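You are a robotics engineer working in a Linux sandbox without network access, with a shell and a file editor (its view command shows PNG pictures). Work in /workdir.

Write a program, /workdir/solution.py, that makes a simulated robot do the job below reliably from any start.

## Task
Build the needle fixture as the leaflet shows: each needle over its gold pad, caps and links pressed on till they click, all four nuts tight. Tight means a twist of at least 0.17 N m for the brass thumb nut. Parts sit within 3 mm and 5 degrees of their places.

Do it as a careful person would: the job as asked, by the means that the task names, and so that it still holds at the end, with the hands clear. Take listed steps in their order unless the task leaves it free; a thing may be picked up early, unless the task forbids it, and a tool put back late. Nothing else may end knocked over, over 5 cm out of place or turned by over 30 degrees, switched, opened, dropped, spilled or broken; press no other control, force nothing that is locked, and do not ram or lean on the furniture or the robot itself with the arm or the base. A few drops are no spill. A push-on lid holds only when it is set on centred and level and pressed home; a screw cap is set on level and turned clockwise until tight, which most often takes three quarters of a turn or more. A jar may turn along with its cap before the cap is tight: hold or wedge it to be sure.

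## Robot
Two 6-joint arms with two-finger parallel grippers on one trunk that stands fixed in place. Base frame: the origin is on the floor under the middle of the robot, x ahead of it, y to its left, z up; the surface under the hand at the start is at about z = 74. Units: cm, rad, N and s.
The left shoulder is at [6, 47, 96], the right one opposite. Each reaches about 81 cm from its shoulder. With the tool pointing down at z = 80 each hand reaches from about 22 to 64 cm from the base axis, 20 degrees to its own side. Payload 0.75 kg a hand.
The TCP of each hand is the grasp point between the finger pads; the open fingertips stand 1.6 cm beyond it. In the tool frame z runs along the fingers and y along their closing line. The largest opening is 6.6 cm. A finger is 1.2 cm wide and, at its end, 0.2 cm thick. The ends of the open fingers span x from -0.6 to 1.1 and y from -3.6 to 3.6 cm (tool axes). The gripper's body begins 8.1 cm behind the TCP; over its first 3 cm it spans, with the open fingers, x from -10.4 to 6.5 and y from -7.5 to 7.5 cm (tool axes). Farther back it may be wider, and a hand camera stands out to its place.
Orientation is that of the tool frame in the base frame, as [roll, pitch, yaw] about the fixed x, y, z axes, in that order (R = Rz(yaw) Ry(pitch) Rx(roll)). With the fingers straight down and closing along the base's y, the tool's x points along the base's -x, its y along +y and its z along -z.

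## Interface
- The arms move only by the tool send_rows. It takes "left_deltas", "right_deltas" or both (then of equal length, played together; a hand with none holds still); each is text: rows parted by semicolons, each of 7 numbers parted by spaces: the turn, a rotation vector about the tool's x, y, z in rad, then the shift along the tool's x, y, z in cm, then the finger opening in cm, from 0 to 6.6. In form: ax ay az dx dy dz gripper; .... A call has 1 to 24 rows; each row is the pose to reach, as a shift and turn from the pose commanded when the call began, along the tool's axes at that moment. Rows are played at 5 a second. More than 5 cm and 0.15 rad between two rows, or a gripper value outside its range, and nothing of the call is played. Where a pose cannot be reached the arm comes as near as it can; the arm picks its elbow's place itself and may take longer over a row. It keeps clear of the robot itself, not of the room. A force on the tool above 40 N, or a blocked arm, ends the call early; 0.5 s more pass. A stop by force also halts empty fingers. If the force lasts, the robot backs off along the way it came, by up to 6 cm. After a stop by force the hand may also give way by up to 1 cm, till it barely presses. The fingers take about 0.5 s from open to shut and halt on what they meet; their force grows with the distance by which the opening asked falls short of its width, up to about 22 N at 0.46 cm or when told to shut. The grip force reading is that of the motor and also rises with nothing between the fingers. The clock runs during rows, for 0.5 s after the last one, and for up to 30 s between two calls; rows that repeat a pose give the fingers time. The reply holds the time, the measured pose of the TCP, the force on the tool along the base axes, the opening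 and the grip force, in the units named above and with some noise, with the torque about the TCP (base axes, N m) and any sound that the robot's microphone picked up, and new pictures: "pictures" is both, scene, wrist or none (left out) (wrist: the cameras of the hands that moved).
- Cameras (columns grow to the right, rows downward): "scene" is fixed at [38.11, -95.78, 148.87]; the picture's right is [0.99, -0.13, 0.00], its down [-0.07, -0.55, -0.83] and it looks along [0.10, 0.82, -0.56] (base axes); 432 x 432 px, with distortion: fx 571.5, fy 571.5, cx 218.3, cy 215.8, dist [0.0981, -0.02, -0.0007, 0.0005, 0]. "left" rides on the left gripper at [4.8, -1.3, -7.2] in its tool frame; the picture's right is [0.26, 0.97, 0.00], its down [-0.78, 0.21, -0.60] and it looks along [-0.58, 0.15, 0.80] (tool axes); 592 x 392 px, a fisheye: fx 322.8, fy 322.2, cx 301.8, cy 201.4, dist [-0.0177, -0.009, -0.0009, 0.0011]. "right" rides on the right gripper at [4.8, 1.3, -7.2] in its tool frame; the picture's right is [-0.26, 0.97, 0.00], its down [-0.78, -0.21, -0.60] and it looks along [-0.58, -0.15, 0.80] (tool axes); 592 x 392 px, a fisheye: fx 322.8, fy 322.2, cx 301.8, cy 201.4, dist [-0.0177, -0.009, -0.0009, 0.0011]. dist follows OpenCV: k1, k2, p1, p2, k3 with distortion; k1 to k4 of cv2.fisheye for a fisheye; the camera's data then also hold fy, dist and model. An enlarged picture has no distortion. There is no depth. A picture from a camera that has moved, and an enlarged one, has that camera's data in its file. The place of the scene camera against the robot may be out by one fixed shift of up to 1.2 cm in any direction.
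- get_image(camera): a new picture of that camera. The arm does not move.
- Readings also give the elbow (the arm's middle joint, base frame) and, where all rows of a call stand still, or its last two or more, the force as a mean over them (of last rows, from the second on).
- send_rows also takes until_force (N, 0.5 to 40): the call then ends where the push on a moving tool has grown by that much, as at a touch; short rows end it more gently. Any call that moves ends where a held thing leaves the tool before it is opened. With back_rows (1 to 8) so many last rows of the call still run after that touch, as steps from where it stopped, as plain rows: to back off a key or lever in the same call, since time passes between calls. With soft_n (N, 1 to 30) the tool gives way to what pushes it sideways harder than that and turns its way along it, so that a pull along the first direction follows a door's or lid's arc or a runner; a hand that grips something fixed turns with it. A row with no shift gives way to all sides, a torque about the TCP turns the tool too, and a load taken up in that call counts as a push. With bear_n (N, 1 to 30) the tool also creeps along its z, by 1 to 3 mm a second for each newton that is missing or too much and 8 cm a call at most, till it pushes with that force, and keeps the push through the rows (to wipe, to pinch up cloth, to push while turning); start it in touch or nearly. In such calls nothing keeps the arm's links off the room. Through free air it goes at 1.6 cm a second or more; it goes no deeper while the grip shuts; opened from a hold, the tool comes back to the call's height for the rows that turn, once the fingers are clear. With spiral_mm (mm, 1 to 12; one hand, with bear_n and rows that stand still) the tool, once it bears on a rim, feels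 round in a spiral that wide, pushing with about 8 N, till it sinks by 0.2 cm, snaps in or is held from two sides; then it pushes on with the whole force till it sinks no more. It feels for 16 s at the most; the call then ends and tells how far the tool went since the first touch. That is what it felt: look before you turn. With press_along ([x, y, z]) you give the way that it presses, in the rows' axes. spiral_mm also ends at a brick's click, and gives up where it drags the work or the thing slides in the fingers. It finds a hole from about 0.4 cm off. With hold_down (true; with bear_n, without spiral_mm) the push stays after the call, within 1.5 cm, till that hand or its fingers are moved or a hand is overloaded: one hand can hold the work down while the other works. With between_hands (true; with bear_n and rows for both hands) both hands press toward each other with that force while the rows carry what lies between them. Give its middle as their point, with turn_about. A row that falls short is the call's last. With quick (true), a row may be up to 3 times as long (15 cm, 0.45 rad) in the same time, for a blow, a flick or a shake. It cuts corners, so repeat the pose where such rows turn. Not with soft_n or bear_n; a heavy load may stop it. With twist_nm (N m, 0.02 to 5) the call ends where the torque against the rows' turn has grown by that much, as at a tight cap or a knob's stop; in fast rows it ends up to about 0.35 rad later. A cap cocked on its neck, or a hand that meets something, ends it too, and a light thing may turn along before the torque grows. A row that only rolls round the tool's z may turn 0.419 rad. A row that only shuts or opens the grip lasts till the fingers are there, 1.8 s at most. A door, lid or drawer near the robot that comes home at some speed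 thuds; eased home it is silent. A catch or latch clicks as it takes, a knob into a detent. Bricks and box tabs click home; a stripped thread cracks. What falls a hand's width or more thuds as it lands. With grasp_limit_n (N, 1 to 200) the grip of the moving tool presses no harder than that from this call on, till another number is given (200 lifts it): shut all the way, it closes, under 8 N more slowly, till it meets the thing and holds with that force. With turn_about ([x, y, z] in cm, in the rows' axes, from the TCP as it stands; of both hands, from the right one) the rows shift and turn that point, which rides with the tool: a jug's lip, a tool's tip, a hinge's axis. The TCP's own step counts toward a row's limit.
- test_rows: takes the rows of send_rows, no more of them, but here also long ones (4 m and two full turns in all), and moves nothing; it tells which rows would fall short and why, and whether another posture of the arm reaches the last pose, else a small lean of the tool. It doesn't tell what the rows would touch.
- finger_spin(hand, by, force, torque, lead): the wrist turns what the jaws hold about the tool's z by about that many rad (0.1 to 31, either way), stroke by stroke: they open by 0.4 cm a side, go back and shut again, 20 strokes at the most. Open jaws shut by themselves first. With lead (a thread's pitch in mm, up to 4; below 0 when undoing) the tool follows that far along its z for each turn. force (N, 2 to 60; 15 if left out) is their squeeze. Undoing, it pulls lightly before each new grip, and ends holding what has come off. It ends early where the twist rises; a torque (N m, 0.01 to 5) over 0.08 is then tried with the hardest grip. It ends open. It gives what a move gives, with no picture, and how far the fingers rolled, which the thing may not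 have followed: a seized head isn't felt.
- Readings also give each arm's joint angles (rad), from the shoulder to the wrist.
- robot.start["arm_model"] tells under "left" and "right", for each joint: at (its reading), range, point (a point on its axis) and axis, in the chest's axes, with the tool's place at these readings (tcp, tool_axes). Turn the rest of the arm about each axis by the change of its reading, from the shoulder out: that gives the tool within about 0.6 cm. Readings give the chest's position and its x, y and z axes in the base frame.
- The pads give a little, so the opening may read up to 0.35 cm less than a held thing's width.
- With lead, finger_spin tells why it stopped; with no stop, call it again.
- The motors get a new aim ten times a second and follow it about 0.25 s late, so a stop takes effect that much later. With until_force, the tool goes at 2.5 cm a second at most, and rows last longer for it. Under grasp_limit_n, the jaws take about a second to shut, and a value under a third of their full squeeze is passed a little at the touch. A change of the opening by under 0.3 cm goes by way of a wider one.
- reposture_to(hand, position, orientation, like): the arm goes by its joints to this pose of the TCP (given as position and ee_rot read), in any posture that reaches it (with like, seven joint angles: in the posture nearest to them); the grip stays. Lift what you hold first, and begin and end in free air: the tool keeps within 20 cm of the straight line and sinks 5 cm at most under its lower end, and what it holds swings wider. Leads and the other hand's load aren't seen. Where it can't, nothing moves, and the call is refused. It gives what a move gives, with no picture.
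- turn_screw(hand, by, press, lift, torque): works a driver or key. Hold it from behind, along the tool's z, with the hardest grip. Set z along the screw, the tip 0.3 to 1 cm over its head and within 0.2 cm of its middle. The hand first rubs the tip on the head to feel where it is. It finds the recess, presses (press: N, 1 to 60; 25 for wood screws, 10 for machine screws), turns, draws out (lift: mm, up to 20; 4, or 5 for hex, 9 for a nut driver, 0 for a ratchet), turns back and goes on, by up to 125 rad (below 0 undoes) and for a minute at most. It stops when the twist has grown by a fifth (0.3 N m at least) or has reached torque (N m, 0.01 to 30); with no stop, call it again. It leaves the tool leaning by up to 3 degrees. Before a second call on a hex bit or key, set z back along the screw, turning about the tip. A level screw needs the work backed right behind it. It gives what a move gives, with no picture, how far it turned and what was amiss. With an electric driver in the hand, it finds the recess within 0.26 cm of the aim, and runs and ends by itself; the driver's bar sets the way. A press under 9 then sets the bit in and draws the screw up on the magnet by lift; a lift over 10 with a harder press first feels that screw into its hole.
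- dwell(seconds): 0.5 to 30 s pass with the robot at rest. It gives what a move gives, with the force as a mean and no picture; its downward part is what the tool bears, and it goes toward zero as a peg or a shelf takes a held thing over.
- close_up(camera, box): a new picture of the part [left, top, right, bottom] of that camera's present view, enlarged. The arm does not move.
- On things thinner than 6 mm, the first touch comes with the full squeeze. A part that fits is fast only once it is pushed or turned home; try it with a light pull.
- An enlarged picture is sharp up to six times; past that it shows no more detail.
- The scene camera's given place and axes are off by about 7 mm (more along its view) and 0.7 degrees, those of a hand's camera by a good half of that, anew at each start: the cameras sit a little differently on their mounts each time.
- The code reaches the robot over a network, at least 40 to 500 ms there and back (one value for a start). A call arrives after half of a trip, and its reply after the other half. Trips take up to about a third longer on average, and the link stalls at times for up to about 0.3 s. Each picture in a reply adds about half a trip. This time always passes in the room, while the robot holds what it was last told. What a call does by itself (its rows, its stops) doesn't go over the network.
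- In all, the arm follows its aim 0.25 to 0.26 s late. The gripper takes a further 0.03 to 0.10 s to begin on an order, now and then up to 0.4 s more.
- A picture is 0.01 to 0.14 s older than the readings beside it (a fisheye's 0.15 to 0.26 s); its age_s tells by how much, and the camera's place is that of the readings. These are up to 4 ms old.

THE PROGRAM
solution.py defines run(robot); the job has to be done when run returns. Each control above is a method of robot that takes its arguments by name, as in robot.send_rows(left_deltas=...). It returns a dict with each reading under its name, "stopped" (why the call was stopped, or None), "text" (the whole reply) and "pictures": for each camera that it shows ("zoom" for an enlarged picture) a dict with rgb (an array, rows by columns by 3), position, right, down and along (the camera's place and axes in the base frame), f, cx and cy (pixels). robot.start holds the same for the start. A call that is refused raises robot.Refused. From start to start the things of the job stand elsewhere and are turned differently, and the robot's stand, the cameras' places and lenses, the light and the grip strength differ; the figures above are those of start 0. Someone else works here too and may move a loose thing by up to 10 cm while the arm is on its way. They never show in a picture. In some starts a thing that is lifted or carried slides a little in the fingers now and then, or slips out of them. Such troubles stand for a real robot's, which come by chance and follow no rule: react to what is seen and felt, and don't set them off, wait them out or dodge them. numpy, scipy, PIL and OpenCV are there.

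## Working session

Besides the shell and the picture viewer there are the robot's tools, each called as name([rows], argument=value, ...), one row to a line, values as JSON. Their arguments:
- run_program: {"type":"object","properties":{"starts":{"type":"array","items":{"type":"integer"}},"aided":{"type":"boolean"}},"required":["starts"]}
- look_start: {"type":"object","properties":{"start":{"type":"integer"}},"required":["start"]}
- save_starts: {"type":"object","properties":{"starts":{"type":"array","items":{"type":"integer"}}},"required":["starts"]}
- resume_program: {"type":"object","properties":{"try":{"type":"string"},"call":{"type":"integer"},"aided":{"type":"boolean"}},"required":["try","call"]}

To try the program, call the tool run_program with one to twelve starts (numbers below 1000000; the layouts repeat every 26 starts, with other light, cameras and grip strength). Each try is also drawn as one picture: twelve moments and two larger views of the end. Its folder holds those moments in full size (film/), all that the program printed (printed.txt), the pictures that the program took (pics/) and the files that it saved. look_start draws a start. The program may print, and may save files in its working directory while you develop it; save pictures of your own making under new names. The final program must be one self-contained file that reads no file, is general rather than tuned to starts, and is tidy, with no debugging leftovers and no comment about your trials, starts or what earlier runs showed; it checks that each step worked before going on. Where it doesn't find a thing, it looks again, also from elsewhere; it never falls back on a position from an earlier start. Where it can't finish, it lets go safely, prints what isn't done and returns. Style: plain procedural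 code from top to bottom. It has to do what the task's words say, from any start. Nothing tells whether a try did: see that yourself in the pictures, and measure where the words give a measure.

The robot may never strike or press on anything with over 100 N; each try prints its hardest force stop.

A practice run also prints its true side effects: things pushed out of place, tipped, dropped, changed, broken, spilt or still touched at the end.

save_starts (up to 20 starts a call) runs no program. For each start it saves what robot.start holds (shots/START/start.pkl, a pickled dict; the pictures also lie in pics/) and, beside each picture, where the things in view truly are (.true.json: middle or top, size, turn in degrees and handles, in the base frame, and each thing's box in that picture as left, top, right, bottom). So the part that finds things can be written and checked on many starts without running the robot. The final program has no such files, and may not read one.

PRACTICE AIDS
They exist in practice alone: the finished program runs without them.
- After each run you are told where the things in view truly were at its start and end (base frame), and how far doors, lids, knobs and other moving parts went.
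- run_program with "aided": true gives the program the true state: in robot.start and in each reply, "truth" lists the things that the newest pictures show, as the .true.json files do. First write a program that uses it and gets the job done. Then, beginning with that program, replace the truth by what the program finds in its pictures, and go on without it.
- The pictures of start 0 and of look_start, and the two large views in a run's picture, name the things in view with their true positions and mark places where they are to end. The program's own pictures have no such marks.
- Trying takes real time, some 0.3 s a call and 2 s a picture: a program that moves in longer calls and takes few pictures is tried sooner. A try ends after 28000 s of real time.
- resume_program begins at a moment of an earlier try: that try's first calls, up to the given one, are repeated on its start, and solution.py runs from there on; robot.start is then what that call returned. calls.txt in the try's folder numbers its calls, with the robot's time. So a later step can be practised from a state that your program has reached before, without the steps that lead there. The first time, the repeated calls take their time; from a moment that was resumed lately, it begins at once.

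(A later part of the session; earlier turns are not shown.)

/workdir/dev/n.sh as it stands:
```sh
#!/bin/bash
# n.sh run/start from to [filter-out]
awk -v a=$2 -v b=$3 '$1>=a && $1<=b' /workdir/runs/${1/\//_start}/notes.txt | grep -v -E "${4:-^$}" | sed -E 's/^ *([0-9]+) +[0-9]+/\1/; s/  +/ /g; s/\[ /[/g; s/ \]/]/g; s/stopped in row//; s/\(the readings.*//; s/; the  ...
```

```bash
cd /workdir; cat src/60_plan.py src/70_carry.py
```

```text
# ---------------------------------------------------------------- choosing grips and places

@cache
def grips_for(kind):
    """All the ways to hold a kind of part, in its axes; swivel is an axis about which the pads leave it free."""
    grips = []
    for touch, (across, past), (wide, high), turns, most, rolls, skews, cost in GRIPS[kind.split()[-1]]:
        leans = np.arange(-int(most / 0.15), int(most / 0.15) + 1) * 0.15
        for turn, lean, roll, (tilt, twist, shift), spare in product(turns, leans, rolls, skews, (1.6, 0.8)):
            side, hand = frame(touch, rot([roll, 0, 0])), hand_frame((0, 0, 0), turn, lean) @ frame((across, 0, past))
            width = wide * abs(np.cos(roll)) + high * abs(np.sin(roll))
            span = width + 0.6 * abs(tilt) + 2.0 * abs(twist)
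            extra = 0.8 * (spare < 1) + 5 * (abs(lean) > 0.46 and cost < 5) + np.abs([tilt, twist, shift]) @ [20, 26, 4]
            approach = side @ frame(R=rot([tilt * np.cos(turn), tilt * np.sin(turn), twist])) @ hand @ frame((0, shift, 0))
            grips.append((side @ hand, approach, touch, (0, 0, "arm" in kind and width > 1.5),
                          width, span, min(OPEN, span + spare + 2 * abs(shift)), 0.45 - 0.5 * abs(tilt), cost + extra))
    return np.array(grips, dtype=[("frame", float, (4, 4)), ("approach", float, (4, 4)), ("touch", float, 3), ("swivel", float, 3)]
                    + [(name, float) for name in ("width", "span", "opening", "give", "cost")])


def off_table(tips, grips):
    """The fingertips' frames raised so that the open fingers clear the table, and the cost of so shallow a grip."""
    drop = 0.5 * np.abs(tips[..., 2, 0]) + (grips["opening"] / 2 + 0.18) * np.abs(tips[..., 2, 1])
    lift = np.maximum(0, TABLE + 0.12 + drop - tips[..., 2, 3])
    tips = tips.copy()
    tips[..., 2, 3] += lift
    return tips, np.where(lift < grips["give"], 3 * lift, np.inf)


@cache
def hand_points():
    """Points on the fingers and then on the body, and how each moves along y with the width held and with the opening."""
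    (low, high), upper = np.array(FINGER_HULLS[0]).reshape(2, 4, 3), np.array(FINGER_HULLS[1]).reshape(2, 4, 3)
    finger = np.concatenate([low + t * (high[[0, 2, 1, 3]] - low) for t in (0, 0.15, 0.3, 0.5, 0.75, 1)]
                            + [upper.mean(axis=0)[[0, 2, 1, 3]]])
    outer = np.tile([0, 0, 0.5, 0.5], 7)
    still = np.zeros(len(HAND_BODY))
    return (np.r_[finger, finger * [1, -1, 1], HAND_BODY], np.r_[0.5 - outer, outer - 0.5, still], np.r_[outer, -outer, still])


def hand_costs(arm, tips, grips, layers):
    """How awkward each of some fingertip frames is: leaning, near the joints' stops or near things; inf if it won't do."""
    shape = tips.shape[:-2]
    tips, grips = tips.reshape(-1, 4, 4), np.broadcast_to(grips, shape).ravel()
    costs = np.full(len(tips), np.inf)
    rows = np.nonzero(tips[:, 2, 2] < -0.6)[0]
    margin = margin_of(arm, rough_joints(arm, tips[rows]))
    rows, margin = rows[margin > 0], margin[margin > 0]
    points, by_width, by_opening = hand_points()
    fingers, body = slice(-len(HAND_BODY)), slice(-len(HAND_BODY), None)
    for first in range(0, len(rows), 2000):
        some, slack = rows[first:first + 2000], margin[first:first + 2000]
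        local = np.tile(points, (len(some), 1, 1))
        local[..., 1] += grips["width"][some, None] * by_width + grips["opening"][some, None] * by_opening
        world = local @ tips[some, :3, :3].transpose(0, 2, 1) + tips[some, None, :3, 3]
        tops = layers[cells_of(world)]
        tops[:, body, 0] = tops[:, body, 2].clip(1.0)
        depth = (tops - (world[..., 2:] - TABLE)).clip(0)
        hazard = depth[:, body, 3] / LEVELS[-1]
        cost = (depth.max(axis=1).clip(0, 0.5)[:, 1:3] @ [4, 1.2] + 3 * np.tanh(depth[:, fingers, 3].sum(axis=1) / 12)
                + 55 * hazard.max(axis=1) + hazard.sum(axis=1)
                + 5 * (1 + tips[some, 2, 2]) + 6 * np.maximum(0, 0.2 - slack) + 500 * np.maximum(0, 0.03 - slack))
        costs[some] = np.where(depth[..., 0].max(axis=1) > 0.1, np.inf, cost)
    return costs.reshape(shape)


def clutter_near(bench, point):
    """The clutter's heights; what a part at point lies on or beside can't be high."""
    near = np.linalg.norm(map_points(0)[..., :2] - point[:2], axis=2) < 3.5
    return np.where(near, bench["clutter"].clip(0, 2.0), bench["clutter"])


def room_for(bench, part):
    things = on_base(bench, bench["plate"]) + shapes_of(others_than(bench, part))
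    return obstacles(things, clutter_near(bench, place_of(part)))


def pick_costs(bench, arm, part, layers):
    """The cost of taking a part with each of its grips; those like one that has missed cost more."""
    grips = grips_for(part["kind"])
    tips, shallow = off_table(part["pose"] @ grips["approach"], grips)
    costs = hand_costs(arm, tips, grips, layers) + grips["cost"] + shallow
    for tip in bench["missed"]:
        costs += 5 * np.exp(-((tips - tip)[:, :3] ** 2 @ [3, 3, 3, 0.5]).sum(axis=1))
    return costs


def turns_of(kind):
    period = SHAPES[kind]["period"] or np.pi / 12
    return np.array([frame(R=rot_z(turn)) for turn in np.arange(0, 2 * np.pi - 1e-3, period)])


def site_costs(bench, arm, step, grips, plate):
    """The cost of fitting a part, held with each of the grips, at each of the turns at which it fits."""
    kind, goal, _ = step
    tips = (plate @ flat_frame(*goal) @ turns_of(kind))[:, None] @ grips["frame"]
    costs = hand_costs(arm, tips, grips, obstacles(on_base(bench, plate), bench["clutter"])) + 8 * (1 + tips[..., 2, 2])
    roll = -arm["sign"] * rough_joints(arm, tips)[..., 5]
    return costs + (3 * np.maximum(0, roll + 0.3) if kind == "nut" else 0.1 * np.abs(roll))


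def fitting_costs(bench, arm, step, plate):
    """The same for all the grips of a part, at the best turn."""
    grips = grips_for(step[0])
    costs = np.full(len(grips), np.inf)
    costs[grips["cost"] < 5] = site_costs(bench, arm, step, grips[grips["cost"] < 5], plate).min(axis=0)
    return costs


def direct_way(bench, part, step):
    """The cost, the arm and the grip with which a part is best taken and fitted in one go; no grip if that is too awkward."""
    layers, ways, easiest = room_for(bench, part), [], np.inf
    for arm in bench["arms"]:
        costs = pick_costs(bench, arm, part, layers)
        easiest = min(easiest, costs.min())
        costs += fitting_costs(bench, arm, step, bench["plate"])
        ways.append((costs.min(), arm, grips_for(part["kind"])[costs.argmin()]))
    cost, arm, grip = min(ways, key=lambda way: way[0])
    return cost, arm, grip if cost < max(11, easiest + 5) else None


def free_places(bench, arm, part, rest):
    """Random poses in which a part could be set down, and how cramped each is."""
    shape = SHAPES[part["kind"]]
    used = heights(on_base(bench, bench["plate"]) + shapes_of(others_than(bench, part))) > 0
    room = cv2.distanceTransform((bench["free"] & ~used & ~bench["reserved"]).astype(np.uint8), cv2.DIST_L2, 5) * CELL
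    reach = np.linalg.norm(map_points(0)[..., :2] - arm["points"][1, :2], axis=2)
    spots = map_points(0)[(room > 1.0) & (reach < 70) & (map_points(0)[..., 0] < bench["first plate"][0, 3] + 9)]
    if not len(spots):
        return np.zeros((0, 4, 4)), np.zeros(0)
    poses = np.tile(np.eye(4), (8000, 1, 1))
    poses[:, :3, 3] = RANDOM.choice(spots, len(poses))
    poses[:, :3, :3] = Rotation.from_rotvec(RANDOM.uniform(-np.pi, np.pi, (len(poses), 1)) * [0, 0, 1]).as_matrix()
    poses = poses @ resting(shape, rest)
    body = body_of(shape, 1.2)
    gaps = room[cells_of(body @ poses[:, :3, :3].transpose(0, 2, 1) + poses[:, None, :3, 3])].min(axis=1)
    chosen = np.nonzero(gaps > 0.7)[0][:700]
    return poses[chosen], 1.5 * np.maximum(0, 2.0 - gaps[chosen])


def fewer(costs, count):
    """The indices of some of the cheapest of the finite costs, chosen with a little chance."""
    order = np.argsort(costs + RANDOM.uniform(0, 2.5, len(costs)))[:count]
    return order[np.isfinite(costs[order])]


def onward_costs(bench, step, poses, layers, upright):
    """The cost of going on from each pose: of fitting the part from there, or else of standing it up."""
    grips = grips_for(step[0])
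    site = apply(bench["planned plate"], step[1][:3])
    worker = nearest_arm(bench, site)
    costs = 25 + 0.5 * np.abs(np.linalg.norm(poses[:, :2, 3] - worker["points"][1, :2], axis=1) - 45)
    for arm in bench["arms"]:
        after = fitting_costs(bench, arm, step, bench["planned plate"]) if upright else np.where(
            grips["frame"][:, 2, 2] < -0.65, 8.0, np.inf)
        down = np.min(poses[:1, 2, :3] @ grips["frame"][:, :3, 2].T, axis=0) < -0.6
        some = fewer(np.where(down, after + grips["cost"], np.inf), 50)
        if len(some):
            tips, shallow = off_table(poses[:, None] @ grips["approach"][some], grips[some])
            then = hand_costs(arm, tips, grips[some], layers) + shallow + (after + grips["cost"])[some]
            costs = np.minimum(costs, then.min(axis=1))
    return costs


def tipping(tips):
    """Whether one finger lies so far over the other that it tips a part over as the hand draws away."""
    return np.abs(tips[..., 2, 1]) > 0.72


def drawn_aside(tips):
    """The fingertips' frames drawn level toward the lower finger's side."""
    aside = tips.copy()
    aside[..., :2, 3] -= 5 * tips[..., :2, 1] * tips[..., 2:3, 1]
    return aside


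def ways_down(kind):
    """The rests in which a part may be let go, each with the rest that it is then tipped into and a cost."""
    upright, lying = SHAPES[kind]["rests"][0], (0, 2.04 if kind == "cap" else QUARTER, 0)
    ways = [(upright, upright, 0), ((np.pi, 0, 0), (np.pi, 0, 0), 80)] + [((0, 0.6, 0), (0, 0.6, 0), 8)] * (kind == "cap")
    for side in (-1, 1):
        rolled_over = (side * lying[1], 0.07 * ("arm" in kind), 0)
        ways.append((rolled_over, rolled_over, 40))
        if "arm" in kind:
            ways += [((side * 0.7, -0.1, 0), upright, 8), ((side * 2.27, 0.07, 0), rolled_over, 48)]
        if not SHAPES[kind]["period"]:
            ways.append(((0, side * lying[1], 0), (0, side * lying[1], 0), 25))
    return sorted(ways, key=lambda way: way[2])


def best_put(bench, arm, part, grips, costs):
    """The cost, the grip and the pose with which a part is best set down on its way to the base."""
    shape, step = SHAPES[part["kind"]], next(step for step in STEPS[len(bench["fitted"]):] + STEPS if step[0] == part["kind"])
    layers = obstacles(on_base(bench, bench["plate"]) + shapes_of(others_than(bench, part)), bench["clutter"])
    strict = layers.copy()
    strict[..., 0] = np.maximum(layers[..., 2], widened((bench["clutter"] + 1.5) * ~bench["free"], 1.2) - 0.4)
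    best = (np.inf, None, None)
    for rest, outcome, extra in ways_down(part["kind"]):
        tips = resting(shape, rest) @ grips["frame"]
        suited = tipping(tips) & (grips["touch"][:, 0] < 3) if rest != outcome else ~tipping(tips)
        some = fewer(np.where((tips[:, 2, 2] < -0.6) & suited, costs, np.inf), 20)
        if not len(some) or costs[some].min() + extra > best[0] - 3:
            continue
        poses, cramped = free_places(bench, arm, part, rest)
        tips = poses[:, None] @ grips["frame"][some]
        totals = hand_costs(arm, tips, grips[some], layers if rest == outcome else strict) + costs[some] + cramped[:, None]
        if rest != outcome:
            totals += hand_costs(arm, drawn_aside(tips), grips[some], strict) + cramped[:, None]
        able = np.isfinite(totals).any(axis=1)
        if able.any():
            poses, totals = poses[able], totals[able]
            ends = poses @ inv(resting(shape, rest)) @ resting(shape, outcome)
            far = np.linalg.norm(poses[:, :2, 3] - place_of(part)[:2], axis=1)
            totals += (onward_costs(bench, step, ends, layers, extra < 20) + extra + 0.02 * far)[:, None]
            i, j = np.unravel_index(totals.argmin(), totals.shape)
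            best = min(best, (totals[i, j], grips[some[j]], poses[i]), key=lambda way: way[0])
    return best


def relay_way(bench, part):
    """The cost, the arm and the grip with which a part is best taken to a better place, if need be with a tight squeeze."""
    layers, ways = room_for(bench, part), []
    for _ in range(3):
        for arm in bench["arms"]:
            cost, grip, _ = best_put(bench, arm, part, grips_for(part["kind"]), pick_costs(bench, arm, part, layers))
            ways.append((cost, arm, grip))
        if any(grip is not None for _, _, grip in ways):
            break
        layers[..., 0] = -widened(-layers[..., 0], CELL)
    return min(ways, key=lambda way: way[0])


# ---------------------------------------------------------------- taking and setting down

def backed(tip, distance):
    return tip @ frame((0, 0, -distance))


def miss_of(arm, tip):
    return (tip - true_tip(arm))[:3, 3]


def set_grip(robot, arm, opening):
    """Opens or shuts the fingers gently, with the arm at rest."""
    for _ in range(3):
        grips = np.linspace(arm["width"], opening, int(abs(opening - arm["width"]) / 0.6) + 2)[1:].tolist() + [opening]
        if not send(robot, arm, np.zeros((len(grips), 6)), np.clip(grips, 0, OPEN)):
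            return
    raise RuntimeError("the fingers were stopped")


def vantage(arm, tip, back, shift):
    """A place behind tip from which the camera sees what lies there."""
    places = [tip @ frame((share * shift, 0, -back)) for share in (1, 0.5, 0)]
    return next((place for place in places if margin_of(arm, joints_for(arm, place)) > -0.05), places[-1])


def holding(arm):
    return arm["held"] is not None and arm["width"] > max(0.15, arm["held"]["grip"]["width"] - 0.7)


def held_part(arm):
    return dict(arm["held"], pose=true_tip(arm) @ arm["held"]["pose"])


def between_pads(grip, pose):
    """The pose nearest to this one that a part can have between the shut fingers."""
    nominal = inv(grip["frame"])[:3, :3]
    axes = np.array([[0, 1, 0], nominal @ grip["swivel"]])
    pitch, swivel = axes * (rot_vector(pose[:3, :3] @ nominal.T) @ np.linalg.pinv(axes))[:, None]
    touch = np.clip(apply(pose, grip["touch"]), [-9, -0.07, -9], [9, 0.07, 9])
    return frame(touch, rot(pitch) @ rot(swivel) @ nominal) @ frame(-grip["touch"])


def close_on(robot, arm, tip, grip):
    """Comes down along the fingers to tip and shuts them; backs off and tells if that went wrong."""
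    glide(robot, arm, backed(tip, 1.8), 0.8, grip["opening"])
    glide(robot, arm, shifted(tip, miss_of(arm, backed(tip, 1.8)) * [0.5, 0.5, 0]), 0.5)
    note("  at grip", (miss_of(arm, tip) @ tip[:3, :3]).round(2))  #D
    if miss_of(arm, tip) @ tip[:3, 2] < 0.45:
        set_grip(robot, arm, 0.0)
        note("  shut %.2f of %.2f" % (arm["width"], grip["width"]))  #D
        if max(0.15, grip["width"] - 0.55) < arm["width"] < grip["span"] + 0.35:
            return True
        set_grip(robot, arm, grip["opening"])
    glide(robot, arm, backed(true_tip(arm), 4.0))
    return False


def let_go(robot, arm, opening):
    arm["held"] = None
    set_grip(robot, arm, opening)
    glide(robot, arm, backed(true_tip(arm), 3.0), 1.0)


def take(robot, bench, arm, part, grip):
    """Looks at a part from over it, grips it and lifts it."""
    kind, shape, planned = part["kind"], SHAPES[part["kind"]], part["pose"] @ grip["approach"]
    TAG[0] = "take " + kind  #D
    note("take", kind, arm["side"], place_of(part).round(1), "lean %.0f" % np.degrees(np.pi - lean_of(planned)), "x %.1f w %.2f span %.2f cost %.1f" % (grip["touch"][0], grip["width"], grip["span"], grip["cost"]))  #D
    call_on(robot, bench, arm)
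    bench["missed"].append(planned)
    behind = apply(inv(grip["approach"]), body_of(shape))[:, 0].max()
    move_over(robot, arm, vantage(arm, planned, 8.0, max(0.0, behind - 2.5)), OPEN)
    view = dict(look_at(robot, arm, part, 1.8), least=0.6)
    loose = "arm" in kind or over_plate(bench["plate"], place_of(part))
    guesses = [shifted(part["pose"], [x, y, 0]) for x, y in ((0, 0), (0.7, 0), (-0.7, 0), (0, 0.7), (0, -0.7))]
    pose = make_out([view], kind, guesses, 0.3, *((0.1, 0.02) if loose else ()))
    merit = merit_of([view], kind, pose)
    LOG[view["n"]]["fit"] = (kind, pose)  #D
    note("  seen #%d %.2f" % (view["n"], merit), (place_of(dict(part, pose=pose)) - place_of(part)).round(2), np.degrees(rot_vector(pose[:3, :3] @ part["pose"][:3, :3].T)).round(1))  #D
    if merit < np.clip(part.get("weakest", 1.0) - 0.1, 0.3, 0.48) or ("arm" in kind and wrong_way_up(view, shape, pose)):
        lose(bench, part)
        raise RuntimeError("the %s doesn't lie as it did" % kind)
    part["pose"] = pose
    tip = off_table(pose @ grip["approach"], grip)[0]
    glide(robot, arm, backed(tip, 6.0))
    if not close_on(robot, arm, tip, grip):
        part["misses"] = part.get("misses", 0) + 1
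        if part["misses"] == 2:
            bench["tried"] += [(kind, place_of(part))] * (merit < SURE)
            lose(bench, part)
        raise RuntimeError("the fingers didn't get hold of the %s" % kind)
    held = between_pads(grip, inv(true_tip(arm)) @ pose)
    held[1, 3] -= apply(held, grip["touch"])[1]
    arm["held"] = {"kind": kind, "pose": held, "grip": grip}
    bench["parts"] = others_than(bench, part)
    glide(robot, arm, raised(true_tip(arm), 2.5), 1.0)
    if not holding(arm):
        raise RuntimeError("the %s slipped out" % kind)
    bench["missed"].pop()


def check_held(arm, view):
    """Measures where the held part sits in the fingers, and whether it has slid; gives the share of its edges that show."""
    if not holding(arm):
        raise RuntimeError("the %s slipped out" % arm["held"]["kind"])
    shape, before, grip = SHAPES[arm["held"]["kind"]], arm["held"]["pose"], arm["held"]["grip"]
    own = dict(seen_from(view, inv(arm["tip"])), least=0.25)
    cuts = cuts_around([own], shape, before, 1.0, np.clip(110 / radius_of(shape), 20, 45))
    axes = np.array([[0, 1, 0], before[:3, :3] @ grip["swivel"]])
    motions = np.r_[np.eye(6)[:3], np.c_[np.cross(axes, before[:3, :3] @ (middle_of(shape) - grip["touch"])), axes]]
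    fits = []
    for slide, spread, doubt in SLIDES:
        search = np.array(spread)[:, None] * motions
        rough = hunt(cuts, shape, shifted(before, [0, 0, slide]), search)
        pose = between_pads(grip, fit(cuts, shape, rough, rough, 2 * search))
        slid = abs(apply(pose - before, grip["touch"])[2])
        fits.append((rate(cuts, shape, pose)[0] - doubt - 0.15 * slid, pose))
    share, pose = max(fits, key=lambda item: item[0])
    LOG[view["n"]]["fit"] = (arm["held"]["kind"], view["frame"] @ arm["tip"] @ pose)  #D
    note("  in hand #%d" % view["n"], np.array([f[0] for f in fits]).round(2), "w %.2f" % arm["width"], np.r_[(apply(pose, grip["touch"]) - apply(inv(grip["frame"]), grip["touch"])).round(2), np.degrees(rot_vector(pose[:3, :3] @ grip["frame"][:3, :3])).round(1)])  #D
    if share > 0.35:
        arm["held"]["pose"] = pose
    return share


def laying(arm, pose):
    """The fingertips' frame that lays the held part at pose, or as near to that as the hand may lean."""
    held = arm["held"]
    tip = pose @ inv(held["pose"])
    if tip[2, 2] < -0.59:
        return tip
    tip = pose @ held["grip"]["frame"]
    return raised(tip, TABLE - apply(tip @ held["pose"], body_of(SHAPES[held["kind"]]))[:, 2].min())


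def set_down(robot, bench, arm):
    """Sets what the arm holds on a free place of the table, and tips it over there if it is to be righted."""
    kind, grip = arm["held"]["kind"], arm["held"]["grip"]
    TAG[0] = "put " + kind  #D
    way = best_put(bench, arm, held_part(arm), np.array([grip]), np.zeros(1))
    pose = way[2]
    if pose is None:
        raise RuntimeError("no room to set the %s down" % kind)
    note("put", kind, pose[:3, 3].round(1), "lean %.0f cost %.1f" % (np.degrees(lean_of(pose)), way[0]))  #D
    move_over(robot, arm, raised(laying(arm, pose), 3.0))
    check_held(arm, look_at(robot, arm, held_part(arm), 1.0))
    tip = laying(arm, pose)
    glide(robot, arm, raised(tip, -0.05), 0.5)
    note("  down", miss_of(arm, tip).round(2))  #D
    if miss_of(arm, tip)[2] < -0.8:
        bench["reserved"] = bench["reserved"] | (heights(shapes_of([held_part(arm)])) > 0)
        raise RuntimeError("something lies where the %s was to go" % kind)
    part = {"kind": kind, "pose": shifted(pose, -miss_of(arm, tip) * [1, 1, 0])}
    bench["parts"].append(part)
    if lean_of(pose) > 0.2:
        lose(bench, part)
    if tipping(pose @ grip["frame"]):
        arm["held"] = None
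        set_grip(robot, arm, grip["width"] + 0.5)
        glide(robot, arm, drawn_aside(tip), 0.3)
    else:
        let_go(robot, arm, min(grip["opening"], arm["width"] + 1.6))


def free_hands(robot, bench):
    """Sets down what a hand still holds, or notes where it was lost."""
    for arm in bench["arms"]:
        if arm["held"]:
            set_grip(robot, arm, 0.0)
        if holding(arm):
            set_down(robot, bench, arm)
        elif arm["held"]:
            lose(bench, held_part(arm))
            arm["held"] = None


def relay(robot, bench, part):
    """Takes a part to a place from which it is easier to go on."""
    part = lying_on(bench, part) or part
    cost, arm, grip = relay_way(bench, part)
    note("relay cost %.1f" % cost)  #D
    if grip is None:
        lose(bench, part)
        raise RuntimeError("no way to move the %s" % part["kind"])
    take(robot, bench, arm, part, grip)
    set_down(robot, bench, arm)
```

```bash
cd /workdir; cat src/75_fit.py; cat dev/x_drop.py
```

```text
# ---------------------------------------------------------------- fitting a part

def sight_base(robot, bench, arm, around):
    """A view of the base round a point, and the base's frame as that view shows it."""
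    inward = (bench["plate"][:3, 3] - around) * [0.25, 0.25, 0]
    for radius, rough in ((6.0, False), (11.0, False), (11.0, True)):
        if not rough:
            view = look(robot, arm, np.r_[box_round(around, radius - 1.0), box_round(around + inward, radius)])
        sight = sight_plate(view, bench["plate"], rough)
        if sight is not None:
            seen = view["frame"] @ inv(sight["frame"])
            note("  dots #%d %d" % (view["n"], sight["count"]), (apply(seen @ inv(bench["plate"]), around) - around).round(2), np.degrees(rot_vector(seen[:3, :3] @ bench["plate"][:3, :3].T)).round(1))  #D
            if lean_of(seen) < 0.06:
                bench["plate"] = bench["planned plate"] = flat_frame(seen[0, 3], seen[1, 3], PLATE_TOP, yaw_of(seen))
                return view, seen
    bench["base lost"] = True
    raise RuntimeError("the base isn't where it was")


def aim_at(robot, bench, arm, goal):
    """Sees the base and the held part in one picture; gives the fingertips' frame with the part at its goal."""
    view, seen = sight_base(robot, bench, arm, place_of(held_part(arm)))
    if check_held(arm, view) < 0.35:
        raise RuntimeError("the %s sits askew in the fingers" % arm["held"]["kind"])
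    return seen @ goal @ inv(arm["held"]["pose"])


def settle(robot, arm, tip, offset):
    """Comes down on tip in stages, each making up for the miss of the last; gives the offset that it takes."""
    for _ in range(2):
        glide(robot, arm, raised(shifted(tip, offset), 1.0))
        for height in (0.5, 0.0):
            glide(robot, arm, raised(shifted(tip, offset), height), 0.5)
            miss = miss_of(arm, tip) * [1, 1, 0]
            note("    settle", miss_of(arm, raised(tip, height)).round(2))  #D
            offset = np.clip(offset + 0.5 * miss, -0.4, 0.4)
        if np.linalg.norm(miss) < 0.1:
            break
    return offset


def wiggle(robot, arm, tip, size, turn):
    """Feels round tip in a spiral, pressing lightly."""
    path = []
    for t in np.linspace(0, 1, 21)[1:]:
        shift = size * np.sqrt(t) * np.array([np.cos(15 * t), np.sin(15 * t), 0]) * (t < 1)
        path.append(joints_for(arm, frame(tip[:3, 3] + shift, rot_z(turn * np.sin(3 * np.pi * t)) @ tip[:3, :3]), arm["q"]))
    follow(robot, arm, path)


def sink_to(robot, arm, tip, offset, height, feel):
    """Lowers the held part to a height over its goal, feeling round if asked; tells whether it got there."""
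    glide(robot, arm, raised(shifted(tip, offset), height), 0.4)
    note("    sink to %.2f" % height, (-miss_of(arm, tip)).round(2), st(arm))  #D
    if -miss_of(arm, tip)[2] > height + 0.3 and feel:
        wiggle(robot, arm, raised(shifted(tip, offset), height), 0.3, 0.035 * (SHAPES[arm["held"]["kind"]]["period"] > 0))
        note("    wiggled", (-miss_of(arm, tip)).round(2), st(arm))  #D
    return -miss_of(arm, tip)[2] < height + 0.3


def press(robot, arm, tip):
    """Presses straight down toward tip, harder and harder, till a click is heard or the hand slips past it."""
    for force in (8, 14, 19, 23, 27, 31):
        miss = miss_of(arm, tip)
        if not arm["clicked"] and miss[2] < 0.55 and np.linalg.norm(miss[:2]) < 0.45:
            q = joints_for(arm, raised(tip, -miss[2]), arm["q"])
            J = forward(arm, q)[1]
            way = np.sign(np.linalg.solve(J, [0, 0, -1, 0, 0, 0])) * [0, 1, 1, 0, 0, 0]
            play(robot, arm, [lead(arm, q, way) - J[2] * force / STIFFNESS] * 3)
            note("    press", force, (-miss_of(arm, tip)).round(2), st(arm))  #D
    play(robot, arm, [lead(arm, arm["q"], 0)] * 2)


def push_home(robot, arm, step, tip, offset, misses, refits):
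    """Takes the held part from over its place down into it; tells whether it may be let go there."""
    kind, _, entry = step
    if kind == "nut":
        return sink_to(robot, arm, tip, offset, 0.45, False) or -miss_of(arm, tip)[2] < 0.9
    if kind == "board":
        sink_to(robot, arm, tip, offset, -0.2, False)
        wiggle(robot, arm, raised(shifted(tip, offset), -0.3), 0.4, 0.03)
        note("    wiggled", (-miss_of(arm, tip)).round(2), st(arm))  #D
        return -miss_of(arm, tip)[2] < 0.2
    if not sink_to(robot, arm, tip, offset, entry - 0.6, misses > 0):
        return False
    if kind in SNAPS:
        press(robot, arm, shifted(tip, miss_of(arm, tip) * [-0.5, -0.5, 0]))
        return arm["clicked"] or (misses * refits > 0 and np.linalg.norm(miss_of(arm, tip) * [2, 2, 1]) < 0.6)
    offset = (offset - miss_of(arm, tip) * [1, 1, 0]) / 2
    if not sink_to(robot, arm, tip, offset, entry - 1.3, True):
        return False
    return sink_to(robot, arm, tip, offset, -0.05, kind != "pillar") or kind == "pillar"


def insert(robot, bench, arm, step):
    """Puts the held part in its place, and leaves the fingers on it."""
    kind, goal, entry = step
    TAG[0] = "fit " + kind  #D
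    costs = site_costs(bench, arm, step, np.array([arm["held"]["grip"]]), bench["plate"])[:, 0]
    if not np.isfinite(costs.min()):
        raise RuntimeError("the %s can't be fitted as it is held" % kind)
    goal, as_taken = flat_frame(*goal) @ turns_of(kind)[costs.argmin()], arm["held"]["pose"]
    move_over(robot, arm, lifted(bench["plate"] @ goal @ inv(as_taken)))
    tip, offset, misses = aim_at(robot, bench, arm, goal), np.zeros(3), 0
    arm["clicked"] = False
    for attempt in range(7):
        offset = settle(robot, arm, raised(tip, entry + 0.45), offset)
        tip = aim_at(robot, bench, arm, goal)
        note("  off", (-miss_of(arm, tip)).round(2))  #D
        if np.linalg.norm(miss_of(arm, tip)[:2]) < 0.12 + 0.03 * attempt:
            if push_home(robot, arm, step, tip, offset, misses, bench["refits"]):
                return tip
            misses += 1
            glide(robot, arm, raised(true_tip(arm), entry + 1.5 + miss_of(arm, tip)[2]), 1.0)
            if misses == 4:
                break
            if misses == 2:
                arm["held"]["pose"] = as_taken
            tip = aim_at(robot, bench, arm, goal)
    bench["refits"] += 1
    raise RuntimeError("the %s won't go in" % kind)


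def roll_to(robot, arm, angle, grip, stride=0.41, **options):
    """Sets the grip, then rolls the wrist alone; gives the reason if that stopped early."""
    by = angle + arm["sign"] * arm["q"][5]
    count = int(abs(by) / stride) + 1
    steps = [np.r_[0, 0, 0, 0, 0, by * min(1, i / count)] for i in range(count + 2)]
    return send(robot, arm, steps, [grip] * len(steps), **options)


def grip_nut(robot, arm, point):
    """Turns the wrist back, brings its axis over a stud and the fingertips level with point, and shuts them on the nut."""
    if roll_to(robot, arm, -2.75, 3.3):
        return False
    wrist = inv(step_frame(arm["errors"][6:12]) @ arm["mount"] @ arm["tip"])
    tip = hand_frame(point, yaw_of(true_tip(arm)) + np.pi) @ frame(wrist[:3, 2] * wrist[2, 3] / wrist[2, 2] - wrist[:3, 3])
    note("    regrip", (-miss_of(arm, tip)).round(2))  #D
    if np.linalg.norm(miss_of(arm, tip) * [1, 1, 0.7]) > 0.28:
        settle(robot, arm, tip, np.zeros(3))
    play(robot, arm, [lead(arm, joints_for(arm, tip, arm["q"]), 0)] * 3, 0.0)
    note("        ->", (-miss_of(arm, tip)).round(2), st(arm))  #D
    return arm["width"] > 1.9 and np.linalg.norm(miss_of(arm, tip)) < 0.65


def stroke(robot, arm, angle, stride, twist):
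    """Turns the nut in the fingers till the wrist is at angle; tells whether the twist rose by that much first."""
    stopped = roll_to(robot, arm, angle, 0.0, stride, twist_nm=twist)
    note("    stroke %.2f q5 %.2f z %.2f" % (stride, arm["q"][5], true_tip(arm)[2, 3] - PLATE_TOP), st(arm))  #D
    return "torque" in (stopped or "")


def screw_down(robot, arm, point):
    """Turns the nut in the fingers down in quick strokes and tight in a slow one; tells whether it came tight."""
    seated, stops = False, 0
    for _ in range(22):
        if seated and (stroke(robot, arm, -1.8, 0.1, NUT_TWIST) or stops == 4):
            return True
        seated = not seated and stroke(robot, arm, 2.75, 0.41, 0.1)
        stops += seated
        if not grip_nut(robot, arm, point):
            return False
    return False


def in_place(robot, bench, arm, step):
    """Looks from above whether a part sits where it belongs; one that is seen beside its place is loose again."""
    kind, goal, _ = step
    TAG[0] = "check " + kind  #D
    part = {"kind": kind, "pose": bench["plate"] @ flat_frame(*goal), "merit": 0.0, "weakest": 0.5}
    allowed = np.array([0.2, 0.14, 0.04]) + 0.03 * bench["refits"] if kind == "board" else np.array([0.25, 0.25, 0.06])
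    wanted = 2 if kind in SNAPS else 1
    for lean, roll in ((0.0, 0.0), (0.25, 0.35), (0.1, -0.35)):
        view_from(robot, arm, place_of(part), 19, 0.3, lean, 0.0, roll)
        view, seen = sight_base(robot, bench, arm, place_of(part))
        view["least"] = 0.5
        depth = 0.2 if kind == "nut" and not bench["placed"]["fast"] else 0.0
        pose = make_out([view], kind, [seen @ flat_frame(*goal)], 0.15, depth)
        off, merit = frame_step(inv(seen @ flat_frame(*goal)) @ pose), merit_of([view], kind, pose)
        LOG[view["n"]]["fit"] = (kind, pose)  #D
        note("  check #%d %.2f" % (view["n"], merit), off[:3].round(2), np.degrees(off[3:]).round(1), truth_of(robot, kind))  #D
        if "arm" in kind and wrong_way_up(view, SHAPES[kind], pose):
            pose = rolled(pose, np.pi)
        elif merit > 0.4 and (np.abs(off[[0, 1, 5]]) < allowed).all():
            wanted -= 1
        if not wanted:
            return True
        if merit > part["merit"]:
            part.update(pose=pose, merit=merit)
    if part["merit"] > LIKELY:
        bench["parts"].append(part)
    else:
        lose(bench, part)
    return False


def press_on_top(robot, bench, arm, step):
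    """Presses on a part that stands in its place with the shut fingertips; tells whether it clicked."""
    kind, goal, _ = step
    top = apply(bench["plate"] @ flat_frame(*goal), [0, 0, body_of(SHAPES[kind])[:, 2].max()])
    tip = hand_frame(top, heading_to(arm, top))
    arm["clicked"] = False
    move_over(robot, arm, raised(tip, 2.5), 0.0)
    settle(robot, arm, raised(tip, 0.9), np.zeros(3))
    press(robot, arm, tip)
    glide(robot, arm, raised(true_tip(arm), 3.0))
    return arm["clicked"]


def tighten_again(robot, bench, arm, step):
    """Takes hold of a nut that stands on its stud and screws it down; tells whether it came tight."""
    stud = apply(bench["plate"] @ flat_frame(*step[1]), [0, 0, NUT_GRIP])
    move_over(robot, arm, raised(hand_frame(stud, heading_to(arm, stud)), 3.0), 3.6)
    try:
        return grip_nut(robot, arm, stud) and screw_down(robot, arm, stud)
    finally:
        let_go(robot, arm, 3.3)


def secure(robot, bench):
    """Checks the part last put in, and presses or screws it home if it isn't yet."""
    step = kind, goal, _ = STEPS[len(bench["fitted"])]
    placed = bench["placed"]
    arm = call_on(robot, bench, nearest_arm(bench, apply(bench["plate"], goal[:3])))
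    if not (kind in SNAPS and placed["fast"]) and not in_place(robot, bench, arm, step):
        bench.update(placed=None, refits=bench["refits"] + 1)
        raise RuntimeError("the %s isn't in place" % kind)
    if placed["fast"] or placed["tries"] == 3:
        bench["fitted"].append({"kind": kind, "goal": flat_frame(*goal), "fast": placed["fast"]})
        bench.update(placed=None, refits=0)
        note("FITTED", kind, placed["fast"])  #D
    else:
        placed["tries"] += 1
        placed["fast"] = (tighten_again if kind == "nut" else press_on_top)(robot, bench, arm, step)


def fit_next(robot, bench):
    """Takes the leaflet's next part and fits it, or brings it to where that can be done."""
    step = kind, _, _ = STEPS[len(bench["fitted"])]
    parts = [part for part in bench["parts"] if part["kind"] == kind]
    if not parts:
        if not search(robot, bench, kind, True):
            raise LookupError("no %s is to be found" % kind)
        return
    cost, arm, grip, part = min([direct_way(bench, part, step) + (part,) for part in parts], key=lambda way: way[0])
    note("direct %s %.1f" % (kind, cost))  #D
    if grip is None or lying_on(bench, part):
        relay(robot, bench, part)
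        return
    take(robot, bench, arm, part, grip)
    tip = insert(robot, bench, arm, step)
    stud = apply(tip @ arm["held"]["pose"], [0, 0, NUT_GRIP])
    bench["placed"], arm["held"] = {"fast": False, "tries": 0}, None
    try:
        bench["placed"]["fast"] = screw_down(robot, arm, stud) if kind == "nut" else kind not in SNAPS or arm["clicked"]
    finally:
        let_go(robot, arm, min(grip["opening"], grip["width"] + 1.2))

# practice only: lets go of a carried part now and then, to rehearse finding it and standing it up again
_move_over = move_over
DROPS = {"left": 5, "rng": None}
def move_over(robot, arm, tip, grip=None):
    if DROPS["rng"] is None:
        DROPS["rng"] = np.random.default_rng(int(robot.start["pictures"]["left"]["rgb"].sum()) % 100000)
        base = [t for t in robot.start.get("truth") or [] if t["name"] == "fixture base"]
        if base and base[0]["centre"][1] < -15: DROPS["left"] = 0
    rng = DROPS["rng"]
    if arm["held"] and DROPS["left"] and rng.random() < 0.19:
        DROPS["left"] -= 1
        if rng.random() < 0.7:
            share = max(0.0, rng.uniform(-0.2, 0.9))
            goal = shifted(lifted(true_tip(arm)), share * (lifted(tip) - lifted(true_tip(arm)))[:3, 3])
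            try:
                _move_over(robot, arm, blend(lifted(true_tip(arm)), lifted(tip), share))
            except RuntimeError as e:
                note("rehearsal move failed", e)
        note("REHEARSED DROP", arm["held"]["kind"], true_tip(arm)[:3, 3].round(1))
        send(robot, arm, np.zeros((5, 6)), [min(6.6, arm["width"] + 0.7)] * 5)
        send(robot, arm, np.zeros((5, 6)), [0.0] * 5)
        raise RuntimeError("the held thing left the tool (rehearsed)")
    return _move_over(robot, arm, tip, grip)
```

```bash
cd /workdir/dev; for s in 58 60 38 42 44 65 41 71 54 29; do echo "== $s"; grep -E "TROUBLE|REHEARSED|FITTED|STOPPED" ../runs/026_start$s/notes.txt | grep -v rehearsed | sed -E 's/^ *([0-9]+) +[0-9]+/\1/; s/  +/ /g; s/TROUBLE/T/; s/REHEARSED //; s/FITTED (.*) True/F:\1/; s/the fingers didn.t get hold of/nohold/; s/doesn.t lie as it did/moved/; s/ the / /g' | cut -c1-60 | tr '\n' ';' | cut -c1-1500; echo; done
```

```text
== 58
118 DROP nest [40. 13. 83.4];134 T stopped in row 6 (left hand): held thing left tool; co;166 F:nest;180 DROP board [44.5 1.2 84.1];199 T board moved ;224 T out of left arm's reach ;226 DROP board [52.8 7.1 84.2];419 STOPPED Traceback (most recent call last):;

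== 60
112 DROP yellow arm [41. 11.2 83.6];160 DROP nest [47.7 -1.6 83.8];185 T nohold nest ;188 T nest moved ;208 DROP nest [45.7 -0.1 84.3];229 T nohold nest ;229 T no way to move nest ;239 T no way to move nest ;251 T no way to move nest ;263 T no way to move nest ;275 T no way to move nest ;287 T no way to move nest ;299 T no way to move nest ;311 T no way to move nest ;323 T no way to move nest ;335 T no way to move nest ;347 T no way to move nest ;359 T no way to move nest ;371 T no way to move nest ;383 T no way to move nest ;395 T no way to move nest ;407 T no way to move nest ;419 T no way to move nest ;431 T no way to move nest ;443 T no way to move nest ;

== 38
142 DROP nest [43. -8.3 76.4];184 F:nest;193 DROP board [ 37.4 -23.6 83.7];232 F:board;268 T nohold pillar ;271 T pillar moved ;329 F:cap;349 F:cap;361 DROP red link [39.6 8.4 84.1];571 T red link moved ;778 T nohold red link ;780 T red link moved ;983 T nohold red link ;985 T red link moved ;1174 STOPPED Traceback (most recent call last):;

== 42
150 DROP nest [51.7 -3.9 84.3];187 F:nest;195 DROP board [46.6 -8.2 83.9];234 F:board;285 T stopped in row 7 (right hand): held thing left tool; c;333 F:cap;353 F:cap;364 DROP red link [47.3 21.7 84.2];608 T nohold red link ;619 T red link sits askew in fingers ;621 DROP red link [35.6 -2.6 83.7];886 DROP red link [35.5 -2.7 78.1];1119 STOPPED Traceback (most recent call last):;

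== 44
129 F:nest;175 F:board;214 DROP nut [ 32.5 -15. 83.7];232 T nohold nut ;235 T nut moved ;262 DROP pillar [ 53.8 -19.5 83.6];320 T stopped in row 9 (right hand): held thing left tool; c;371 F:cap;397 F:cap;422 F:red link;448 DROP black link [37.3 0.2 83.6];477 T out of left arm's reach ;477 T out of left arm's reach ;477 T out of left arm's reach ;477 T out of left arm's reach ;477 T out of left arm's reach ;477 T out of left arm's reach ;477 T out of left arm's reach ;477 T out of left arm's reach ;477 T out of left arm's reach ;477 T out of left arm's reach ;477 T out of left arm's reach ;477 T out of left arm's reach ;477 T out of left arm's reach ;477 T out of left arm's reach ;477 T out of left arm's reach ;477 T out of left arm's reach ;477 T out of left arm's reach ;477 T out of left arm's reach ;477 T out of left arm's reach ;477 T out of left arm's reach ;477 T out of left arm's reach ;477 T out of left arm's reach ;477 T out of left arm's reach ;477 T out of left arm's reach ;477 T out of left arm's reach ;477 T out of left arm's reach ;

== 65
141 F:nest;167 F:board;190 DROP black link [ 34.9 -23.3 83.8];268 DROP cap [ 33.5 -17.8 83.6];365 DROP pillar [ 42.7 -14.6 83.5];382 T nohold pillar ;385 T pillar moved ;398 DROP pillar [ 47. -17.3 77.4];463 F:cap;482 F:cap;513 F:red link;636 STOPPED Traceback (most recent call last):;

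== 41
142 F:nest;165 F:board;208 T pillar slipped out ;241 DROP pillar [ 52.9 -16.1 77. ];270 T pillar moved ;353 F:cap;373 F:cap;396 F:red link;446 F:black link;471 F:pillar;498 F:pillar;518 F:pillar;525 DROP pillar [ 43.1 -39.4 76.7];574 F:pillar;616 F:red arm;645 T stopped in row 7 (right hand): held thing left tool; c;709 T stopped in row 1 (left hand): held thing left tool; co;920 STOPPED Traceback (most recent call last):;

== 71
173 F:nest;193 F:board;227 DROP nut [ 47.5 -25.2 76.4];257 DROP nut [ 46.1 -25.7 83.6];274 DROP nut [ 47.3 -25.3 83.5];336 F:cap;361 F:cap;395 F:red link;420 F:black link;444 F:pillar;467 F:pillar;474 DROP pillar [ 61.2 -22.8 77.5];513 F:pillar;542 F:pillar;580 F:red arm;611 F:yellow arm;660 F:green arm;700 F:black arm;708 DROP nut [ 49.7 -20.4 83.9];766 F:nut;768 T nut moved ;824 F:nut;870 F:nut;938 F:nut;

== 54
151 F:nest;193 F:board;215 DROP nut [ 56.8 -29.2 83.7];232 T nohold pillar ;235 T pillar moved ;294 F:cap;338 F:cap;358 F:red link;388 T black link moved ;403 T black link moved ;418 T black link moved ;433 T black link moved ;445 T black link moved ;513 F:black link;541 F:pillar;569 F:pillar;607 F:pillar;629 DROP pillar [ 56.6 -24.4 83.6];662 F:pillar;673 DROP red arm [38.5 -0.4 83.7];709 F:red arm;719 DROP yellow arm [52.3 15.1 78.5];770 F:yellow arm;782 DROP green arm [36.7 6.8 84.5];823 F:green arm;832 T nohold black arm ;876 F:black arm;926 F:nut;978 F:nut;1023 F:nut;1083 F:nut;

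== 29
184 F:nest;204 F:board;226 DROP nut [ 48.5 -22.2 83.5];255 T nohold pillar ;258 T pillar moved ;326 F:cap;333 DROP cap [33.6 -6.8 77.1];361 F:cap;385 F:red link;437 F:black link;461 F:pillar;482 F:pillar;507 F:pillar;532 F:pillar;578 F:red arm;598 F:yellow arm;627 DROP green arm [ 44.5 -12.6 83.9];677 F:green arm;685 DROP black arm [40. -8.7 83.7];754 F:black arm;814 F:nut;867 F:nut;874 DROP nut [ 35.4 -30.2 76.7];939 F:nut;990 F:nut;
```

```bash
cd /workdir/dev; W=170 ./n.sh 026/41 616 730 "settle|sink|at grip|dots"; echo; W=170 ./n.sh 026/44 440 477 | head -30; cat y9.py; cat z8.py
```

```text
616 check #158 0.85 [-0.06 -0.03 0.] [-0. 0. -0.3] truth [2.22 5.27 2.2]
616 blotch 0.02 up 0.99
616 FITTED red arm True
616 direct yellow arm inf
616 relay cost 1.5
616 take yellow arm left [61.5 29. 74.5] lean 9 x 0.0 w 1.79 span 1.79 cost 0.0
622 seen #159 0.95 [-0.06 -0.05 0.01] [0.2 0.3 0.3]
622 blotch 0.07 up 0.99
626 shut 1.62 of 1.79
627 put yellow arm [37.7 3.2 74.1] lean 9 cost 1.5
629 in hand #160 [0.92 0.83 0.84 0.73] w 1.62 [0. 0.03 0.01 0. -0.1 -2.6]
630 down [0.1 0.04 0.03]
632 direct yellow arm 0.7
632 take yellow arm right [40.7 4. 74.5] lean 9 x 0.0 w 1.79 span 1.79 cost 0.0
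639 seen #161 0.96 [-0.13 0.09 0.02] [-0.4 0. 0.4]
639 blotch 0.04 up 0.98
643 shut 1.60 of 1.79
645 TROUBLE  7 (right hand): the held thing left the tool
646 search yellow arm 2
658 blotch 0.38 up 0.90
658 blotch 0.34 up 0.94
658 blotch 0.38 up 0.90
658 blotch 0.34 up 0.94
658 blotch 0.38 up 0.90
658 blotch 0.34 up 0.94
658 blotch 0.07 up 0.84
658 blotch 0.31 up 0.99
662 blotch 0.52 up 0.92
662 blotch 0.16 up -0.73
662 blotch 0.50 up -0.92
662 blotch 0.12 up 0.72
662 blotch 0.52 up 0.92
662 blotch 0.50 up -0.92
662 blotch 0.49 up 0.92
662 blotch 0.50 up -0.92
662 blotch 0.50 up 0.93
662 blotch 0.50 up -0.92
662 inspect yellow arm 0.78 -> 0.90 odds 0.98 [36.5 4.4 75.] lean 179
662 direct yellow arm inf
662 relay cost 88.4
662 take yellow arm left [36.5 4.4 75.] lean 9 x 0.0 w 1.79 span 1.79 cost 5.8
664 seen #168 0.94 [-0.04 -0.02 0.01] [0.1 -0.1 -0.1]
664 blotch 0.51 up -0.76
668 shut 1.68 of 1.79
669 put yellow arm [39.3 -0.1 75.3] lean 130 cost 84.6
671 in hand #169 [0.75 0.71 0.71 0.6] w 1.68 [-0.13 0.04 -0.05 0.1 0.1 0.9]
672 down [-0.08 0.01 -0.06]
674 search yellow arm 2
686 blotch 0.39 up 0.89
686 blotch 0.31 up 0.87
686 blotch 0.40 up 0.89
686 blotch 0.32 up 0.87
686 blotch 0.40 up 0.89
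686 blotch 0.32 up 0.87
686 blotch 0.30 up 0.94
686 blotch 0.05 up 0.91
686 blotch 0.47 up 0.99
686 blotch 0.48 up 0.99
686 blotch 0.45 up 0.99
686 blotch 0.59 up 0.97
686 blotch 0.07 up 0.90
686 blotch 0.04 up 0.99
686 blotch 0.05 up 0.91
686 blotch 0.02 up 0.99
686 blotch 0.07 up 0.90
686 blotch 0.04 up 0.99
686 blotch 0.05 up 0.91
686 blotch 0.02 up 0.98
686 blotch 0.02 up 0.89
686 blotch 0.01 up 0.97
686 blotch 0.02 up 0.89
686 blotch 0.01 up 0.96
686 blotch 0.02 up 0.89
686 blotch 0.02 up 0.96
686 blotch 0.01 up 0.90
686 blotch 0.02 up 0.97
686 blotch 0.49 up 0.87
686 blotch 0.80 up 0.98
686 blotch 0.45 up 0.88
686 blotch 0.10 up 0.96
686 blotch 0.45 up 0.88
686 blotch 0.11 up 0.96
686 blotch 0.43 up 0.88
686 blotch 0.13 up 0.97
686 blotch 0.01 up 0.93
686 blotch 0.02 up 0.98
686 blotch 0.01 up 0.93
686 blotch 0.02 up 0.97
686 blotch 0.00 up 0.93
686 blotch 0.02 up 0.97
686 blotch 0.01 up 0.93
686 blotch 0.02 up 0.97
686 blotch 0.03 up 0.94
686 blotch 0.02 up 0.80
686 blotch 0.01 up 0.88
686 blotch 0.07 up 0.83
686 blotch 0.01 up 0.88
686 blotch 0.07 up 0.83
686 blotch 0.01 up 0.86
686 blotch 0.06 up 0.83
693 blotch 0.58 up 0.80
693 blotch 0.52 up 0.72
693 blotch 0.05 up 0.75
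693 blotch 0.61 up -0.80
693 blotch 0.52 up -0.72
693 blotch 0.05 up -0.79
693 blotch 0.58 up 0.80
693 blotch 0.52 up 0.72
693 blotch 0.61 up -0.80
693 blotch 0.52 up -0.72
693 blotch 0.59 up 0.80
693 blotch 0.53 up 0.71
693 blotch 0.61 up -0.80
693 blotch 0.52 up -0.72
693 blotch 0.58 up 0.80
693 blotch 0.52 up 0.72
693 blotch 0.62 up -0.80
693 blotch 0.51 up -0.72
693 inspect yellow arm 0.76 -> 0.90 odds 0.98 [42.7 -1.1 75.] lean 180
693 direct yellow arm inf
693 relay cost 89.4
693 take yellow arm left [42.7 -1.1 75.] lean 17 x 0.0 w 1.79 span 1.79 cost 5.8
699 seen #176 0.91 [-0.08 -0.13 0.02] [-0.4 0.1 -0.]
699 blotch 0.52 up -0.98
703 shut 1.70 of 1.79
704 put yellow arm [30.6 -0.2 75.3] lean 130 cost 83.8
708 in hand #177 [0.78 0.77 0.68 0.62] w 1.67 [0.16 -0.04 0.14 -0.1 -0.1 0.2]
709 heard: thud
709 TROUBLE  1 (left hand): the held thing left the tool
710 search yellow arm 2
725 search yellow arm 4

442 seen #116 0.90 [0.15 0.06 0.01] [-0. -0. 0.3]
445 at grip [0.02 0.02 -0.07]
446 shut 0.99 of 1.08
448 REHEARSED DROP black link [37.3 0.2 83.6]
450 TROUBLE the held thing left the tool (rehearsed) 
451 search black link 2
465 inspect black link 0.50 -> 0.53 odds 0.61 [38.9 0.1 74.5] lean 90
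465 direct black link inf
465 relay cost 65.0
465 take black link left [38.9 0.1 74.5] lean 4 x 0.0 w 2.98 span 2.98 cost 6.0
467 seen #123 0.52 [0.11 -0.02 -0.] [-0. 0. 0.8]
470 at grip [0.11 -0.04 0.01]
471 shut 2.87 of 2.98
472 put black link [40.2 1.8 74.5] lean 90 cost 56.3
474 in hand #124 [0.26 0.39 0.39 0.41] w 2.87 [0.43 -0.01 -0.47 -0. -15.5 0.]
475 down [-0.09 0.08 -0.57]
477 search black link 2
477 TROUBLE out of the left arm's reach 
477 search black link 2
477 TROUBLE out of the left arm's reach 
477 search black link 2
477 TROUBLE out of the left arm's reach 
477 search black link 2
477 TROUBLE out of the left arm's reach 
477 search black link 2
477 TROUBLE out of the left arm's reach 
477 search black link 2
477 TROUBLE out of the left arm's reach 
477 search black link 2
477 TROUBLE out of the left arm's reach 
from off import *
# y9.py R run:x,y,z:from_call ... : the search views round a place
ims=[]; R=float(sys.argv[1])
for arg in sys.argv[2:]:
    run,c,a=arg.split(':'); c=np.array(c.split(','),float); d=pickle.load(open('/workdir/runs/%s/log.pkl'%run.replace('/','_start'),'rb'))
    vs=[v for v in d['views'] if v['call']>=int(a) and ('target' in v or v['tag']=='inspect')]
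    for v in vs: v['rgb']=cv2.imdecode(v['jpg'],1)[:,:,::-1].copy(); v['clear']=clear_of_fingers(v)
    for v in views_of(vs,c,R*0.6)[:8:2]:
        k=cut_out(v,c,R,150/R); ims.append(label(k['rgb'].clip(0,255).astype(np.uint8)[:300,:300],'%s %d %s c%d'%(run,v['n'],v['tag'],v['call'])))
    while len(ims)%4: ims.append(np.zeros((300,300,3),np.uint8))
show(ims,4)
from off import *
for f in sorted(glob.glob('/workdir/runs/02[0-5]*/log.pkl')):
    d=pickle.load(open(f,'rb')); notes=open(f.replace('log.pkl','notes.txt')).read().split('\n')
    for l in notes:
        if 'TROUBLE' in l and ('left the tool' in l or 'slipped' in l):
            c=int(l.split()[0]); ss=[s for s in d.get('sent',[]) if s['call']<=c]
            if not ss: continue
            s=ss[-1]; tag=s['tag']; k=[x for x in ss if x['tag'].startswith('take') and x['w']<6 and x['call']<c][-1:]
            print(f.split('/')[-2][1:].replace('_start','/'),c,tag,'z %.1f'%(s['tip'][2,3]-74),'w %.2f'%s['w'],'slipped' if 'slipped' in l else '', 'moved',(s['tip'][:3,3]-k[0]['tip'][:3,3]).round(0) if k else '')
```

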